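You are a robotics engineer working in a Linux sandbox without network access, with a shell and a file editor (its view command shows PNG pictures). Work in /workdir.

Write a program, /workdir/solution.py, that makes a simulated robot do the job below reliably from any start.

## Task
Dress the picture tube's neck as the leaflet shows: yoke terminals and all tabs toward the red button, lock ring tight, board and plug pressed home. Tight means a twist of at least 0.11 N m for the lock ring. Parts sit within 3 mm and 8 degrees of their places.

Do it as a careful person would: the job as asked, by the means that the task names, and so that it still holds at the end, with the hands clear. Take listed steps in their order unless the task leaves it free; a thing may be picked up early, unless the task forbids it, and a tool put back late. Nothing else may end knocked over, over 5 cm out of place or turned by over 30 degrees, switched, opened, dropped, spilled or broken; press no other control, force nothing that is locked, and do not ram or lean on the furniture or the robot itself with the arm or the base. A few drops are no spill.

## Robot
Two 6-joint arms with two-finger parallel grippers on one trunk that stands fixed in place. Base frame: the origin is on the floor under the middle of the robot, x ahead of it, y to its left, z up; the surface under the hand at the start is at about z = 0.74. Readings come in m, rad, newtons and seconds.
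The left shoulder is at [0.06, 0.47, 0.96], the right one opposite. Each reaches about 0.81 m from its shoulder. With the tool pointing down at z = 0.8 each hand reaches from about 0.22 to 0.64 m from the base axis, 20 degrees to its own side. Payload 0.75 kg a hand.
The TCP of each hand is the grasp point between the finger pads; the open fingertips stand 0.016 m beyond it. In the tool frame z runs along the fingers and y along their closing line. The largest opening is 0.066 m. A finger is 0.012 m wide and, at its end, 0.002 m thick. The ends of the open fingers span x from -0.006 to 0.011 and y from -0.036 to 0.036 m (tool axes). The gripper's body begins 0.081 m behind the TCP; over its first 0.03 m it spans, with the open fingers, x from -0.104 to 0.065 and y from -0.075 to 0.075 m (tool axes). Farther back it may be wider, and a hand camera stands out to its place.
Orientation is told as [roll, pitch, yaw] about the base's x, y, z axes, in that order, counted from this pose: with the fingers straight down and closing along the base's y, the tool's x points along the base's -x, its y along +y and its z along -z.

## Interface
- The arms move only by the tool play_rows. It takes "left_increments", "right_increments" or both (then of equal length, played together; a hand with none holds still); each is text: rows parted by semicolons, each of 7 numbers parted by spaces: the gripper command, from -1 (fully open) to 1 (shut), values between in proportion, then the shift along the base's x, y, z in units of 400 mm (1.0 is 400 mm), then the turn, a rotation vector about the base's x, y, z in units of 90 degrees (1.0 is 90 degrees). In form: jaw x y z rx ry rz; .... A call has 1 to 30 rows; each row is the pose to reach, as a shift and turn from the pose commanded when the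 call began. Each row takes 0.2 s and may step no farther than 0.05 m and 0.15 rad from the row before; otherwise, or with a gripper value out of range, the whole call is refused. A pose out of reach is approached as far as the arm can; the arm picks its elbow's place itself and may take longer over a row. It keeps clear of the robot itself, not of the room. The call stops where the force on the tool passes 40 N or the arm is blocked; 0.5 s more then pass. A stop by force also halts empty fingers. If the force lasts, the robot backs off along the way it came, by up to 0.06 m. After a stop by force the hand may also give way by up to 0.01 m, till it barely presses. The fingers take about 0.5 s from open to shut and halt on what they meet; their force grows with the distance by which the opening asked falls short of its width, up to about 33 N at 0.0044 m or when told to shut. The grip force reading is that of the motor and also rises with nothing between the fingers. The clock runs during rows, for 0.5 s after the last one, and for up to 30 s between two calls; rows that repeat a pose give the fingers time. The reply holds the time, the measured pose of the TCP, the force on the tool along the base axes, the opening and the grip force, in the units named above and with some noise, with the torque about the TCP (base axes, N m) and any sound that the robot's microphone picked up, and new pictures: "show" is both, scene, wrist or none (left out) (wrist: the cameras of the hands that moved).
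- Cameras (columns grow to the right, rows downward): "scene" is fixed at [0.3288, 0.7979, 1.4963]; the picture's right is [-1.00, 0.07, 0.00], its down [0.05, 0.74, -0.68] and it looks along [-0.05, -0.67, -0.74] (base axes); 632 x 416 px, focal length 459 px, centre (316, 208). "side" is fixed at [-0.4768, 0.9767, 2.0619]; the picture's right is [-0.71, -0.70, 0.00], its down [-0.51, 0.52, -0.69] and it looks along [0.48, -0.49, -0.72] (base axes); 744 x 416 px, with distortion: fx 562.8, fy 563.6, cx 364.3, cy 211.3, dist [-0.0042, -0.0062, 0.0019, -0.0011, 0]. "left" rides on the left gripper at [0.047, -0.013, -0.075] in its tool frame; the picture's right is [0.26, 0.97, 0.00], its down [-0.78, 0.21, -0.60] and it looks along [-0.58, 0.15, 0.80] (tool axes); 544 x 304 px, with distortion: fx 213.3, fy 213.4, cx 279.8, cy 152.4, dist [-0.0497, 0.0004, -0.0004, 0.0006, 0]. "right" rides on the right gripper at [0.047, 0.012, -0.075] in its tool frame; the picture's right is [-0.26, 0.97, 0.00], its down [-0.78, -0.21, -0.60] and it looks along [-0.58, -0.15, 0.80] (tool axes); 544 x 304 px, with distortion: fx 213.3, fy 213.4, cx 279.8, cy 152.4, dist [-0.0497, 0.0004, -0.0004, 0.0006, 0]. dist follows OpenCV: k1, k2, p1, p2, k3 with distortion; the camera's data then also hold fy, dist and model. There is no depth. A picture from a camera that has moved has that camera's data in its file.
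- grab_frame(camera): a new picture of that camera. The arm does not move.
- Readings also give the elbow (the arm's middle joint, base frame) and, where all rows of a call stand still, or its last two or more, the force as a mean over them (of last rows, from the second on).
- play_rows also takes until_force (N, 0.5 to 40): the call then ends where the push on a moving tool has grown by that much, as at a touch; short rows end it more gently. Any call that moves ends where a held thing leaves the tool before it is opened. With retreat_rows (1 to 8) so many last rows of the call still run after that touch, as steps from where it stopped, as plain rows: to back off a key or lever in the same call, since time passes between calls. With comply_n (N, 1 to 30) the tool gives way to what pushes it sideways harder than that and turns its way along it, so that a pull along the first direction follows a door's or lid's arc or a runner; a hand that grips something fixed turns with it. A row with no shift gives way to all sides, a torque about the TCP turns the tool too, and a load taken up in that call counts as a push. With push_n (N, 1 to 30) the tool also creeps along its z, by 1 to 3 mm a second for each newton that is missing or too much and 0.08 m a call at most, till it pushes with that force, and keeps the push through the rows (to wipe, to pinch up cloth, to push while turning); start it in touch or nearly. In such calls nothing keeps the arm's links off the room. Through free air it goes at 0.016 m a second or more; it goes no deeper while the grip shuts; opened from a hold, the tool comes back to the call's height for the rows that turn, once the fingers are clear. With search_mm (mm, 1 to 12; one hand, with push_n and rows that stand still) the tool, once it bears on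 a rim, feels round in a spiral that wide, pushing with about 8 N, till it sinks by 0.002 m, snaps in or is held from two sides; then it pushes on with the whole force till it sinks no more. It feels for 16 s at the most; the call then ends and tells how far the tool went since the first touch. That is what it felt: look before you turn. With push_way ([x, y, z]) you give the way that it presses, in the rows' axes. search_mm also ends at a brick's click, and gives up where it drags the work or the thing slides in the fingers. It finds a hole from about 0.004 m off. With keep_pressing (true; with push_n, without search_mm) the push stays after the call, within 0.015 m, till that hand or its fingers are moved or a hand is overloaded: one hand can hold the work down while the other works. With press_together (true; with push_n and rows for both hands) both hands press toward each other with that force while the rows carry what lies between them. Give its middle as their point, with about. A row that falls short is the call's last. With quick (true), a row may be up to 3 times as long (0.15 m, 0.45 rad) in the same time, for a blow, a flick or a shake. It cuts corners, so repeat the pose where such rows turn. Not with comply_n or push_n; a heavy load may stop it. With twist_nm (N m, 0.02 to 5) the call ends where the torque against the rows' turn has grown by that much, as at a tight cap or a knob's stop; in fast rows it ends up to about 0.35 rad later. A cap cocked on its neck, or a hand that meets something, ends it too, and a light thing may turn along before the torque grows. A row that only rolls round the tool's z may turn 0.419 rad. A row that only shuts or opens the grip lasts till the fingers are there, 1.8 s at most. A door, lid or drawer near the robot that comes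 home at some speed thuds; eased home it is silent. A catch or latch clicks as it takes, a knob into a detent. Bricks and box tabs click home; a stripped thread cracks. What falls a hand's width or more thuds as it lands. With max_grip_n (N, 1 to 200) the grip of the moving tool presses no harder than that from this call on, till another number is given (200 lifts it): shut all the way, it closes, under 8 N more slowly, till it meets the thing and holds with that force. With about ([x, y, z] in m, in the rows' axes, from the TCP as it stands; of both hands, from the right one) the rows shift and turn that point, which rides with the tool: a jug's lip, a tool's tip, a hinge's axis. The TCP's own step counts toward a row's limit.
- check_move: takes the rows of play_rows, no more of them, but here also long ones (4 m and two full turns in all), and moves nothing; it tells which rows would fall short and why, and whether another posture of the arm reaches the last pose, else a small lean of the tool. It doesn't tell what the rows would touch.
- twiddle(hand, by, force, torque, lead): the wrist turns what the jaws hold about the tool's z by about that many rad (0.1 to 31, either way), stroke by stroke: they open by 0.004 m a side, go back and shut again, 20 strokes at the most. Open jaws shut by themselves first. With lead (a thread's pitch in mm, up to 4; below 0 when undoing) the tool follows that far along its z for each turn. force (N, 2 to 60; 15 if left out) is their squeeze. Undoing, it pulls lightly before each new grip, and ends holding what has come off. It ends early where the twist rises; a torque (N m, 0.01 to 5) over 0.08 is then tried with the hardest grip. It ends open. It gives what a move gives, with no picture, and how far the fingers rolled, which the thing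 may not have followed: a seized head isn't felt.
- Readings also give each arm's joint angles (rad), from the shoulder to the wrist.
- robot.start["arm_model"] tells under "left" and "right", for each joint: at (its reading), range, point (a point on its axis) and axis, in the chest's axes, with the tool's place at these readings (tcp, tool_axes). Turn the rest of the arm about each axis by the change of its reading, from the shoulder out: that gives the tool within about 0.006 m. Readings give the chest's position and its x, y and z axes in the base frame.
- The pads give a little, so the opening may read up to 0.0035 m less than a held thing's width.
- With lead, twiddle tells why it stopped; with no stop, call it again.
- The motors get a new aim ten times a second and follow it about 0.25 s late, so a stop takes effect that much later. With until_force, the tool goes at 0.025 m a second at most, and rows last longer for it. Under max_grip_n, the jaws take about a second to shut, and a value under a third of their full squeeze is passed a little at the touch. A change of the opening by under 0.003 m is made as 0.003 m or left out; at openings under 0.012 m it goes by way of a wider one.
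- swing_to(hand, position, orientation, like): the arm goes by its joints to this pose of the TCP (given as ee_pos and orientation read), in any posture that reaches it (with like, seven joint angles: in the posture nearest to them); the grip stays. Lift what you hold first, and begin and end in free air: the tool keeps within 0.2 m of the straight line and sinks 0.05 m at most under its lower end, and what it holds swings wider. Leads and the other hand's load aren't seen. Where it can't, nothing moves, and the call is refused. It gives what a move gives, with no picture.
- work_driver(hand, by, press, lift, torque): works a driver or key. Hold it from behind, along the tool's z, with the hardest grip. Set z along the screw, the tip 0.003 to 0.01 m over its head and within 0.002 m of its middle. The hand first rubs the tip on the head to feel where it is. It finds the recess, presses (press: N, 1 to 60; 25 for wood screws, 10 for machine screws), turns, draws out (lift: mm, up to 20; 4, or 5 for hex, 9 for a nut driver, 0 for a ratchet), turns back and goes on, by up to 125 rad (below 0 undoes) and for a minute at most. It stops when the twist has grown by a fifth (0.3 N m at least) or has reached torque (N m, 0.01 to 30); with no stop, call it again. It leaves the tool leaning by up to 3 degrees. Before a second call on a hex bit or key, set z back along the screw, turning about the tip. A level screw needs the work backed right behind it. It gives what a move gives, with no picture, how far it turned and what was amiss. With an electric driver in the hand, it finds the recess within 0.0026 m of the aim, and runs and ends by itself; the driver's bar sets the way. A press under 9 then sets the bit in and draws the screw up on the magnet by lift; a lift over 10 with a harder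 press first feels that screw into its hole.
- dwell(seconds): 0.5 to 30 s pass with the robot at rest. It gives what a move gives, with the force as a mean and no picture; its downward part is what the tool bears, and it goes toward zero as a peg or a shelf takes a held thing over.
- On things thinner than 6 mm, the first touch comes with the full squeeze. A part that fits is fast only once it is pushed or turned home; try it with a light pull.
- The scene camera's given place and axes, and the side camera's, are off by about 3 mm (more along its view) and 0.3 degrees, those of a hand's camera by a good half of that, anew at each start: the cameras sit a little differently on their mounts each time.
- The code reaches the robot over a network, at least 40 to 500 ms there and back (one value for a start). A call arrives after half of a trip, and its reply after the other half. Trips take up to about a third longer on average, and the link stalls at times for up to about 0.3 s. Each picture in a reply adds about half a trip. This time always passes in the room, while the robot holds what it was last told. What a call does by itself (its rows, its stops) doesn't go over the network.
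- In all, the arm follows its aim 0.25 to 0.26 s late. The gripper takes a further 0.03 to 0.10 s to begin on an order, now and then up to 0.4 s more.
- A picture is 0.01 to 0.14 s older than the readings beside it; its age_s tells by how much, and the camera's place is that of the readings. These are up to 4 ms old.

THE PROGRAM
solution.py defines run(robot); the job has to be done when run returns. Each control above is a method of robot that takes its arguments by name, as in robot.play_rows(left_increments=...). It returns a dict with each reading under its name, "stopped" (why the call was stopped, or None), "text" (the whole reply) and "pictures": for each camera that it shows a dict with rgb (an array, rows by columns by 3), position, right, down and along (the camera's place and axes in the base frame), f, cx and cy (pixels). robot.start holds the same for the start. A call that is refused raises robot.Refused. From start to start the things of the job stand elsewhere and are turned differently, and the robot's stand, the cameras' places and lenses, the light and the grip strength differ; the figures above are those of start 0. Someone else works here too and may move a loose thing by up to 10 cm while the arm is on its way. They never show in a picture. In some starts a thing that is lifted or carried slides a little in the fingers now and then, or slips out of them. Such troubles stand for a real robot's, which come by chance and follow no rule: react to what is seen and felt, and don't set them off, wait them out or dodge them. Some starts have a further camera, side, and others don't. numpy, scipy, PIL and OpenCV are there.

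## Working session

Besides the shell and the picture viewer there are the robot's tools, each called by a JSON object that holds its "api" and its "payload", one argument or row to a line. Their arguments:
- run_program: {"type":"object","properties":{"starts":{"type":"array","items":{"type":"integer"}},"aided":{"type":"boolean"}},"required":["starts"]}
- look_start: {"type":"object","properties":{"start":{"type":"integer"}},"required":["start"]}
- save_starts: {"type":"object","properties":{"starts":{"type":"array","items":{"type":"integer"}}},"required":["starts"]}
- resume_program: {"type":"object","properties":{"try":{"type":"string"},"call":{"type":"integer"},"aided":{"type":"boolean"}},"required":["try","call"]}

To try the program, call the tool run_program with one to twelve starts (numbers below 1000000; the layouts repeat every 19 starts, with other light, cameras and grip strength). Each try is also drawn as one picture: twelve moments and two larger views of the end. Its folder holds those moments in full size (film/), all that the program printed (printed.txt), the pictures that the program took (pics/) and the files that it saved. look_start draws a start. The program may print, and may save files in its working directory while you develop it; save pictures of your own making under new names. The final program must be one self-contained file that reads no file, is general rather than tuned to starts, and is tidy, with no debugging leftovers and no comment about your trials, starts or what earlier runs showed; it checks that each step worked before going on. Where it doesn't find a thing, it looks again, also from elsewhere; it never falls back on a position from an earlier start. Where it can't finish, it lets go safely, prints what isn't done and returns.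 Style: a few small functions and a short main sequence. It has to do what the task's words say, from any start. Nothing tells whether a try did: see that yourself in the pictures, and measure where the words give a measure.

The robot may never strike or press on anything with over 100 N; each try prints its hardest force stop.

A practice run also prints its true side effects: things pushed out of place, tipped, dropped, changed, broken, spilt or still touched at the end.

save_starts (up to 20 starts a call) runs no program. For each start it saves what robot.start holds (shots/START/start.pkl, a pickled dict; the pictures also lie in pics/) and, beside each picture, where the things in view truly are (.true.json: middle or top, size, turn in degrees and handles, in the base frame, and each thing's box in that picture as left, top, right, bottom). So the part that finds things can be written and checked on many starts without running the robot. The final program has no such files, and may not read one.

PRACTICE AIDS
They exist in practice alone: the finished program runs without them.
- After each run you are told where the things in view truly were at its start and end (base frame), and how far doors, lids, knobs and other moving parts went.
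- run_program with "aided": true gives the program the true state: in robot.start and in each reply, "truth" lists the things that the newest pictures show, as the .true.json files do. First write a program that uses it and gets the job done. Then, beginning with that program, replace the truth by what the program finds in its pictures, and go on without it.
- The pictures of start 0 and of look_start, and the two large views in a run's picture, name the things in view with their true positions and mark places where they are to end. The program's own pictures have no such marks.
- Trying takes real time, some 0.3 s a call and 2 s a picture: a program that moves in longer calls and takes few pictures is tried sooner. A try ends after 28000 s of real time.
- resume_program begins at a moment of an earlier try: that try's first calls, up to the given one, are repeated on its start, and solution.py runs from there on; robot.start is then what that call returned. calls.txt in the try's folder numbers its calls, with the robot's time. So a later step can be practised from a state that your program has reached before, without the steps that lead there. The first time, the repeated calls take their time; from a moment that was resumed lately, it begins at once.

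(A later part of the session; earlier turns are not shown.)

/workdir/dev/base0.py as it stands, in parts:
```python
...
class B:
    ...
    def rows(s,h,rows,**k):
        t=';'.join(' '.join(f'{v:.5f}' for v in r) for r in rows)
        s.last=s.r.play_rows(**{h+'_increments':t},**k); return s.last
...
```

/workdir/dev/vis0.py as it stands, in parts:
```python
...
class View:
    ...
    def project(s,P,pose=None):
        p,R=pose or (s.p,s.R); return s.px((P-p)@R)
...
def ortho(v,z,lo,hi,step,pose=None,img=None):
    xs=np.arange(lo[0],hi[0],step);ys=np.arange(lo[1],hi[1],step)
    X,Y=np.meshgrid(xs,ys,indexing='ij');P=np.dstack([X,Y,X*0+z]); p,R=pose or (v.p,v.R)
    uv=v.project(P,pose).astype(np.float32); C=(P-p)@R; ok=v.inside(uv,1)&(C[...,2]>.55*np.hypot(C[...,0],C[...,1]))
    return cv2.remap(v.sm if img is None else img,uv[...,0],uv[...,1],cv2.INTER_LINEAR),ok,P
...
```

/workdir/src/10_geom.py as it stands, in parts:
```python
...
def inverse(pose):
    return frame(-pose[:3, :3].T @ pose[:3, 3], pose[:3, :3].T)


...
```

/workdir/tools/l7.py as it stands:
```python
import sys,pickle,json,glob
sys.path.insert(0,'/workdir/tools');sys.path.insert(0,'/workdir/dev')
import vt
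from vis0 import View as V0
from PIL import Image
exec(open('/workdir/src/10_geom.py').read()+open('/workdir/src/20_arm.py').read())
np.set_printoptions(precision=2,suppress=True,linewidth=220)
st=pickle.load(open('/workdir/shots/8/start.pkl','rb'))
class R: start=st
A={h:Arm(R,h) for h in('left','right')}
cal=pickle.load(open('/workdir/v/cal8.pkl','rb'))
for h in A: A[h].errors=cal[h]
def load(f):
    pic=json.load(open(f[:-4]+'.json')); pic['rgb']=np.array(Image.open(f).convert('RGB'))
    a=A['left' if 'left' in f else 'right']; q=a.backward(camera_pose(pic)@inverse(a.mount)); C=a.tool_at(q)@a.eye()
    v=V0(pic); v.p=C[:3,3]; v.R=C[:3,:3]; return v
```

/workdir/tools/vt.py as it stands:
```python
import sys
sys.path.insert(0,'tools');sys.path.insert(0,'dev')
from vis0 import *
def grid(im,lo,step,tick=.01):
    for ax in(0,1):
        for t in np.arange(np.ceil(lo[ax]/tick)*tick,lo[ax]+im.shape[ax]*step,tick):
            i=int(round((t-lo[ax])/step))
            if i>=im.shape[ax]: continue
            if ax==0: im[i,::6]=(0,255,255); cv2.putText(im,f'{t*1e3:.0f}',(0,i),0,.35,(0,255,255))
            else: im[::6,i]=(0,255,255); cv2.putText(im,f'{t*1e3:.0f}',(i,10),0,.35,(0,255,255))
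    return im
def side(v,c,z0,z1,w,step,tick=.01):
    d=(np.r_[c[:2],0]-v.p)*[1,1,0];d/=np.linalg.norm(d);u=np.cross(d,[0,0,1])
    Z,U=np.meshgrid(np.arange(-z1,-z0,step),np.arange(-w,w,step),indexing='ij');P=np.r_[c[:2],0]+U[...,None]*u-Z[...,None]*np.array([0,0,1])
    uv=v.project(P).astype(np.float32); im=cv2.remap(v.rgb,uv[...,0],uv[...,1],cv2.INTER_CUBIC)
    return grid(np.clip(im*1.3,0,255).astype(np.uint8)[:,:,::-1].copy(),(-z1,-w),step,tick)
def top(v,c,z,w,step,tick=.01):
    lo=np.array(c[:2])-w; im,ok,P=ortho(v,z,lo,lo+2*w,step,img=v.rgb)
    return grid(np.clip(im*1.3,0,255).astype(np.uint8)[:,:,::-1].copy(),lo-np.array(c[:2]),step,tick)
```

{"api": "run_program", "payload": {
  "starts": [8]
}}

```text
start 8: the program ran to its end; ended at 47 s after 45 calls; force stops 0; side effects: none; picture: runs/009_start8/film.png
truly, at the start (base frame, m): rubber cushion middle [0.285, 0.16, 0.759], turned -90.0 degrees; deflection yoke middle [0.384, 0.19, 0.791], turned -45.0 degrees; magnet ring middle [0.365, -0.31, 0.758], turned -90.0 degrees; magnet ring middle [0.29, 0.24, 0.758], turned 90.0 degrees; spacer ring middle [0.37, 0.315, 0.757], turned -90.0 degrees; magnet ring middle [0.28, -0.235, 0.758], turned -90.0 degrees; magnet ring middle [0.28, 0.315, 0.758], turned -90.0 degrees; spacer ring middle [0.285, -0.16, 0.757], turned -90.0 degrees; magnet ring middle [0.29, -0.31, 0.758], turned 90.0 degrees; magnet ring middle [0.365, -0.235, 0.758], turned -90.0 degrees; lock ring middle [0.37, -0.16, 0.754], turned -90.0 degrees; neck board middle [0.455, -0.18, 0.76], turned -90.0 degrees; spark gap plug middle [0.404, -0.335, 0.754], turned 92.0 degrees; picture tube middle [0.375, 0.0, 0.841], turned -90.0 degrees; tube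 job board middle [0.44, 0.0, 0.752], turned -90.0 degrees; tube leaflet middle [0.601, 0.0, 0.881], turned -90.0 degrees
truly, at the end (base frame, m): rubber cushion middle [0.285, 0.16, 0.759], turned -90.0 degrees; deflection yoke middle [0.384, 0.19, 0.791], turned -45.0 degrees; magnet ring middle [0.365, -0.31, 0.758], turned -90.0 degrees; magnet ring middle [0.29, 0.24, 0.758], turned 90.0 degrees; spacer ring middle [0.37, 0.315, 0.757], turned -90.0 degrees; magnet ring middle [0.28, -0.235, 0.758], turned -90.0 degrees; magnet ring middle [0.28, 0.315, 0.758], turned -90.0 degrees; spacer ring middle [0.285, -0.16, 0.757], turned -90.0 degrees; magnet ring middle [0.29, -0.31, 0.758], turned 90.0 degrees; magnet ring middle [0.365, -0.235, 0.758], turned -90.0 degrees; lock ring middle [0.37, -0.16, 0.754], turned -90.0 degrees; neck board middle [0.455, -0.18, 0.76], turned -90.0 degrees; spark gap plug middle [0.404, -0.335, 0.754], turned 92.0 degrees; picture tube middle [0.375, 0.0, 0.841], turned -90.0 degrees; tube job board middle [0.44, 0.0, 0.752], turned -90.0 degrees; tube leaflet middle [0.601, 0.0, 0.881], turned -90.0 degrees
0.066 0.0661
0.05 0.0501
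0.045 0.0451
0.02 0.0199
0.01 0.0101
0 0.0
clock: 45.2
left_ee_pos: [0.3299, -0.0053, 1.0317]
left_orientation: [0.077, -0.941, -1.665]
left_force: [-1.8, 2.3, 1.1]
left_ft_torque: [0.01, 0.02, 0.01]
left_gripper_width: 0.0661
left_gripper_force: 0.0
left_joint angles: [0.86, 0.232, 0.0, 1.641, 0.948, 0.705, -1.337]
left_elbow: [0.1429, 0.3739, 1.2379]
right_ee_pos: [0.33, -0.2995, 0.9433]
right_orientation: [-0.014, 0.017, -0.002]
right_force: [6.2, 4.7, 0.5]
right_ft_torque: [-0.07, 0.03, -0.06]
right_gripper_width: 0.0
right_gripper_force: 25.5
right_joint angles: [0.564, -0.037, 0.0, 2.016, -0.002, 1.185, 0.565]
right_elbow: [0.1009, -0.444, 1.262]
chest position: [-0.0001, -0.0, 0.9601]
chest axes: [[1.0, -0.0001, 0.0], [0.0001, 1.0, 0.0], [0.0, 0.0, 1.0]]
clock: 47.2
left_ee_pos: [0.3299, -0.0053, 1.0317]
left_orientation: [0.077, -0.941, -1.665]
left_force: [-1.7, 1.8, 0.4]
left_ft_torque: [0.02, 0.04, -0.02]
left_gripper_width: 0.0661
left_gripper_force: 0.0
left_joint angles: [0.86, 0.232, 0.0, 1.641, 0.948, 0.705, -1.337]
left_elbow: [0.1429, 0.3739, 1.2379]
right_ee_pos: [0.3299, -0.3516, 0.946]
right_orientation: [-0.009, -0.785, -0.005]
right_force: [4.8, 3.3, 1.1]
right_ft_torque: [-0.04, 0.06, -0.03]
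right_gripper_width: 0.0
right_gripper_force: 26.1
right_joint angles: [0.754, -0.428, 0.0, 2.602, -1.03, 0.613, 1.531]
right_elbow: [0.009, -0.5181, 1.2581]
chest position: [-0.0001, -0.0, 0.9601]
chest axes: [[1.0, 0.0, 0.0], [0.0, 1.0, 0.0], [0.0, 0.0, 1.0]]
```

```bash
cd /workdir; cat > tools/g2.py <<'EOF'
from l7 import *
out=pickle.load(open('runs/009_start8/M.pkl','rb'))
def rect(o,ax,lo,hi,step,tick,off=0):
    tag,pic,C,T,*_=o; v=V0(pic); M=inverse(T)@C; v.p=M[:3,3]; v.R=M[:3,:3]
    Zz,U=np.meshgrid(np.arange(lo[0],hi[0],step),np.arange(lo[1],hi[1],step),indexing='ij'); P=np.zeros(Zz.shape+(3,)); P[...,2]=Zz; P[...,ax]=U; P[...,1-ax]=off
    uv=v.project(P).astype(np.float32); im=cv2.remap(v.rgb,uv[...,0],uv[...,1],cv2.INTER_CUBIC); print(v.p)
    return vt.grid((255*np.clip(im/200,0,1)**.6).astype(np.uint8)[:,:,::-1].copy(),lo,step,tick)
a=[rect(out[i],ax,(-.24,-.13),(.03,.13),.0005,.02) for i,ax in((0,0),(2,1),(3,0))]
b=[rect(out[i],ax,(-.1,-.065),(.03,.065),.00025,.01,off) for i,ax,off in((4,0,-.015),(5,1,0),(6,0,.015))]
cv2.imwrite('v/a.png',np.vstack([np.hstack([i[:,:520] for i in a]),np.hstack([i[:,:520] for i in b])]))
EOF
python tools/g2.py
```

```text
[ 0.01  0.29 -0.1 ]
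[-0.29  0.01 -0.1 ]
[-0.01 -0.28 -0.1 ]
[-0.01 -0.21 -0.04]
[-0.21  0.01 -0.03]
[ 0.01  0.21 -0.04]
```

View /workdir/v/a.png

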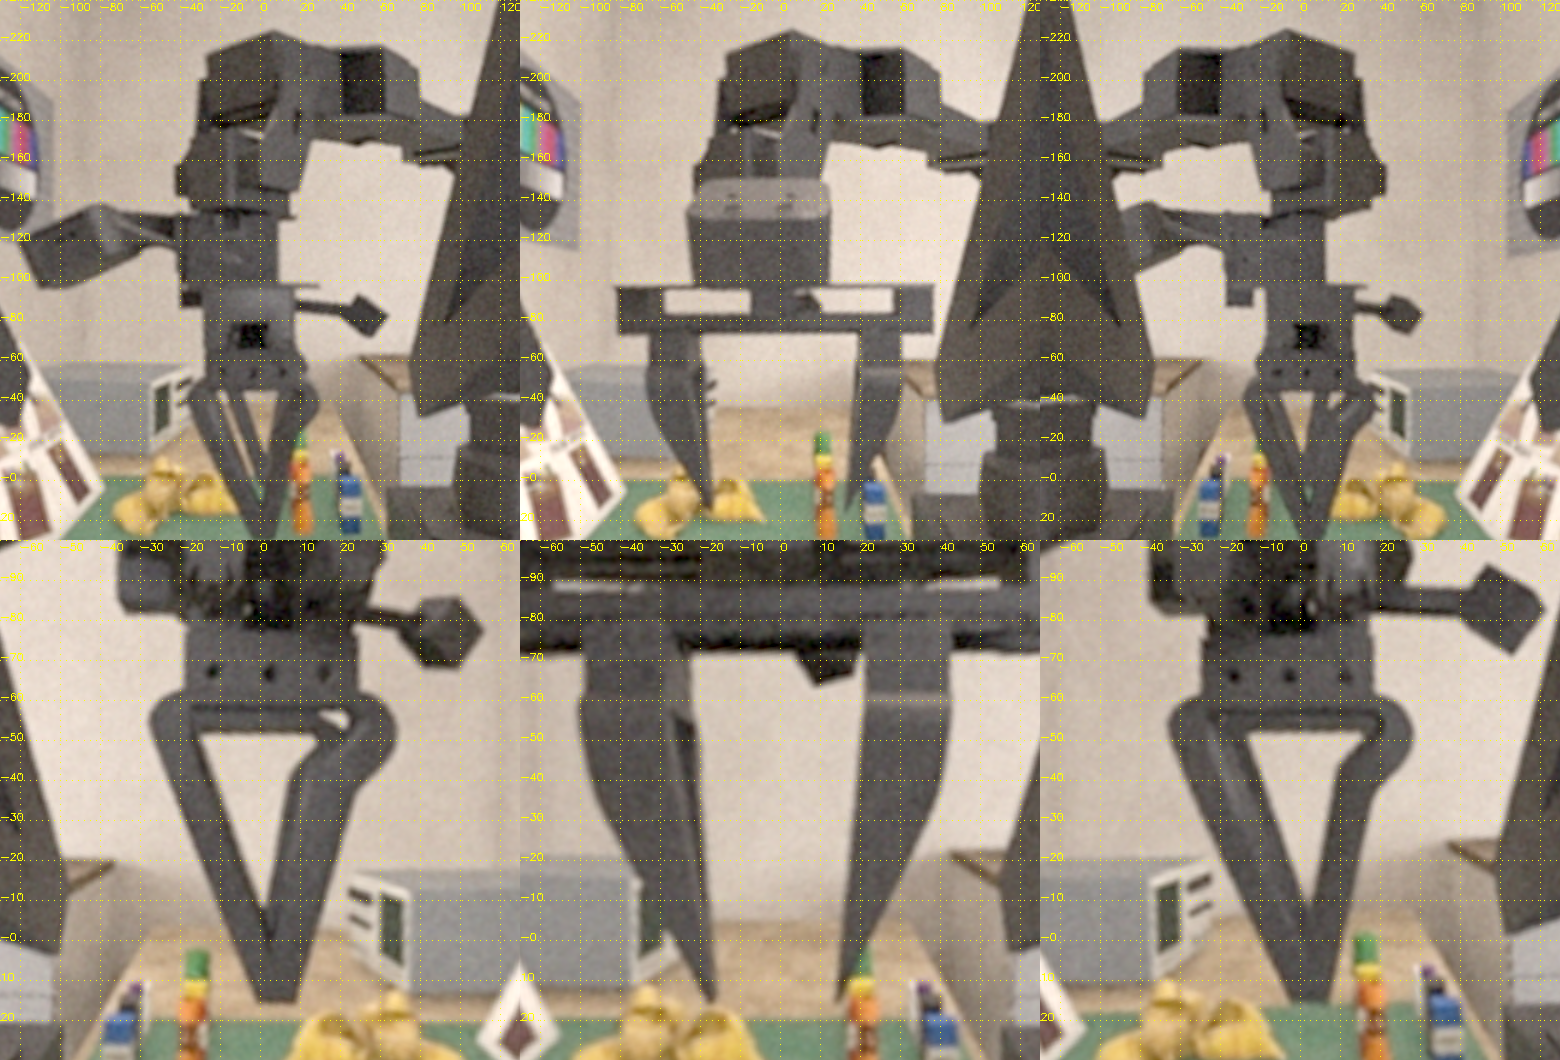

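```bash
cd /workdir
cat > tools/g1.py <<'EOF'
from l7 import *
V=pickle.load(open('v/V.pkl','rb')); print(type(V),type(V[0]))
V=[v if not isinstance(v,tuple) else [x for x in v if hasattr(x,'rgb')][0] for v in V]
hi=[v for v in V if v.p[2]>1.0 and abs(v.p[1])<.08]
print([v.p for v in hi][:12])
d='runs/007_start8/pics/'
ims=[vt.top(hi[i],(0,0),z,.11,.0004,.02)[:550,:550] for i,z in((0,.756),(7,.756),(3,.80))]
ims2=[vt.side(load(d+f+'.png'),(.375,0),.73,.95,.11,.0004,.02)[:550,:550] for f in('121_left','091_left','113_left')]
cv2.imwrite('v/a.png',np.vstack([np.hstack(ims),np.hstack(ims2)]))
EOF
python tools/g1.py; cat tools/tube.py | head -30
```

```text
<class 'list'> <class 'vis0.View'>
[array([-0.09,  0.02,  1.04]), array([-0.06, -0.03,  1.06]), array([-0.08,  0.  ,  1.03]), array([-0.06,  0.02,  1.05]), array([-0.07,  0.01,  1.05]), array([-0.08,  0.05,  1.05]), array([-0.05,  0.03,  1.07]), array([-0.07, -0.01,  1.05]), array([-0.07, -0.07,  1.04]), array([-0.07, -0.  ,  1.06]), array([-0.07, -0.08,  1.04]), array([-0.06, -0.01,  1.07])]
import sys
sys.path.insert(0,'tools');sys.path.insert(0,'dev')
from bundle import *
def views(f,h):
    x,D,cam=run(f,h,['j','cam','base']); st,L=pickle.load(open(f.replace('P.pkl','L.pkl'),'rb')); K=Kin(h);V=[]
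    tb=np.array([t for t in st['truth'] if t['name']=='picture tube'][0]['centre'])*[1,1,0]
    for a in [a for a in L if a[0]==h and a[3]]:
        v=View(a[3]); R=v.R@MR[h].T; q=K.ik(v.p-R@MP[h],R); v.p,v.R=cam(x,(v,q,grav(K,q),0,np.zeros(6),0)); v.p=v.p-tb; V.append(v)
    return V
if __name__=='__main__':
    V=[]
    for f in('runs/006_start8/P.pkl','runs/006_start1/P.pkl'):
        for h in('left','right'): V+=views(f,h)
    pickle.dump(V,open('v/V.pkl','wb'))
```

View /workdir/v/a.png

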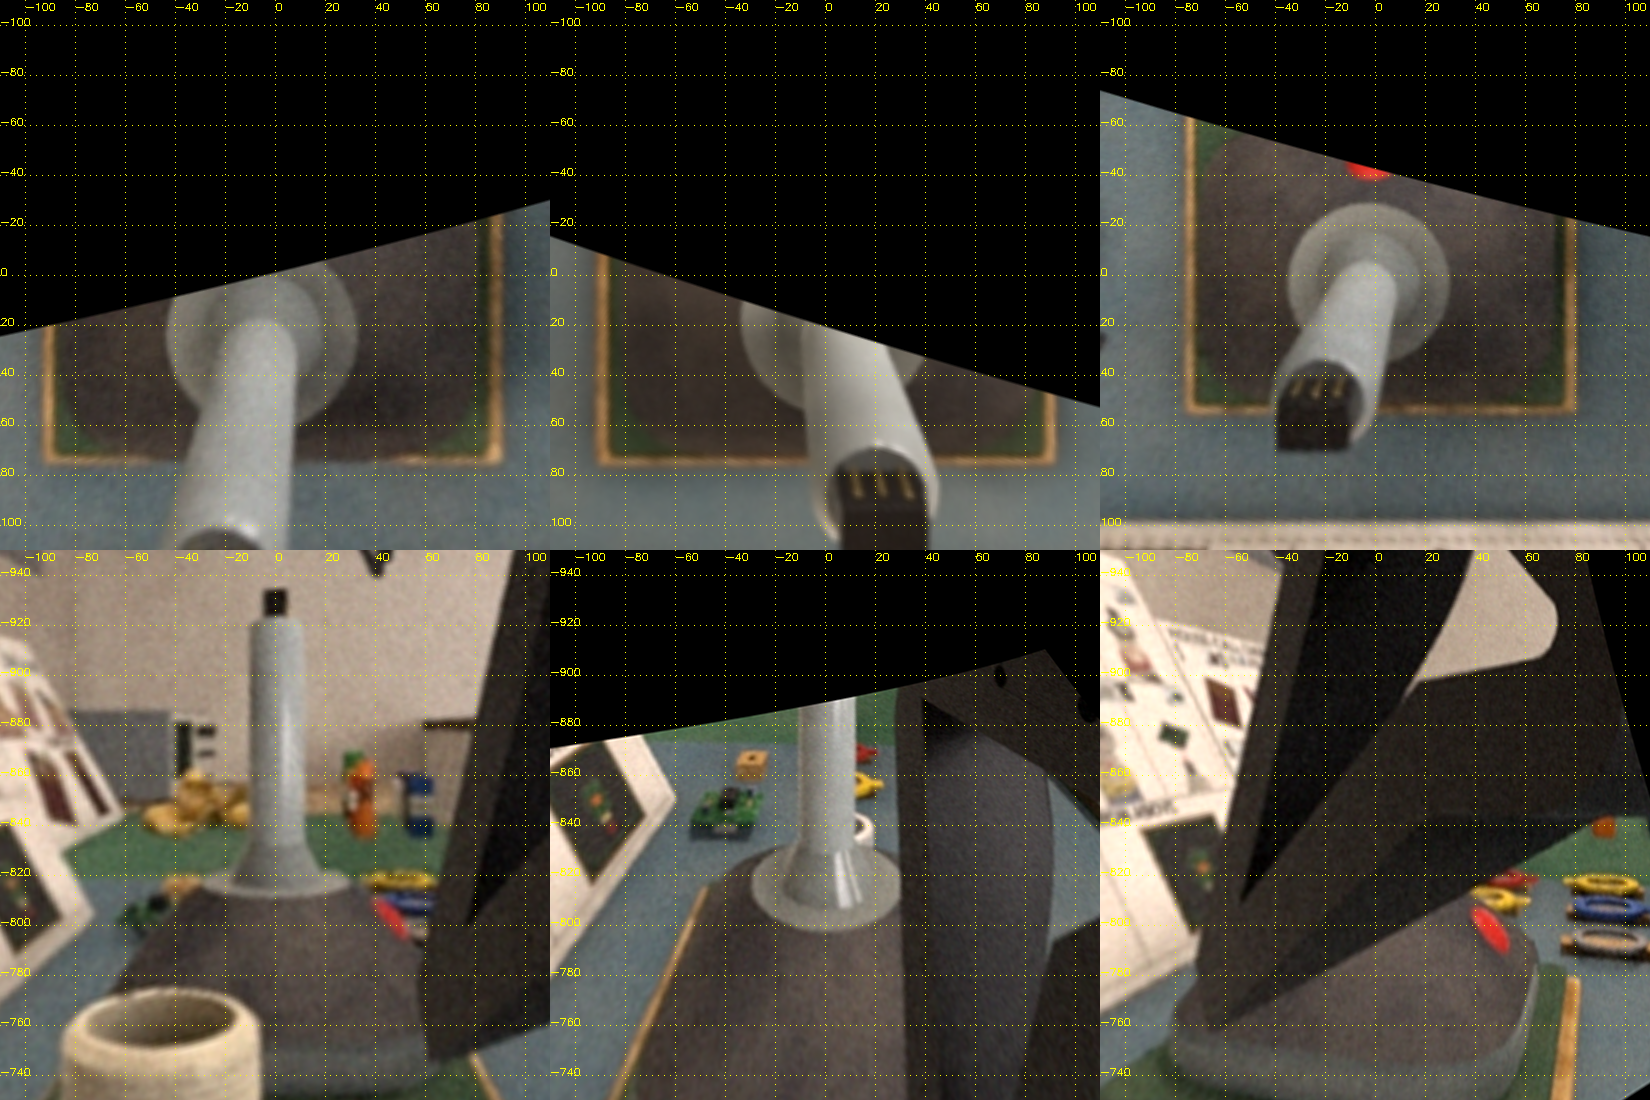

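```bash
cd /workdir
cat > tools/g1.py <<'EOF'
from l7 import *
ims=[]
for z in(.80,.83):
  row=[]
  for s,c in((8,'scene'),(0,'side'),(11,'scene')):
    st=pickle.load(open(f'shots/{s}/start.pkl','rb')); v=V0(st['pictures'][c]); print(v.p)
    im,ok,P=vt.ortho(v,z,(-.1,-.7),(.8,.7),.0018,img=v.rgb)
    row.append(vt.grid((255*np.clip(im/255,0,1)**.7).astype(np.uint8)[:,:,::-1].copy(),(-.1,-.7),.0018,.1).transpose(1,0,2))
  ims.append(np.hstack(row))
cv2.imwrite('v/a.png',np.vstack(ims).transpose(1,0,2))
EOF
python tools/g1.py
```

```text
[-0.24  0.47  1.46]
[-0.48  0.98  2.06]
[-0.25 -0.51  1.4 ]
[-0.24  0.47  1.46]
[-0.48  0.98  2.06]
[-0.25 -0.51  1.4 ]
```

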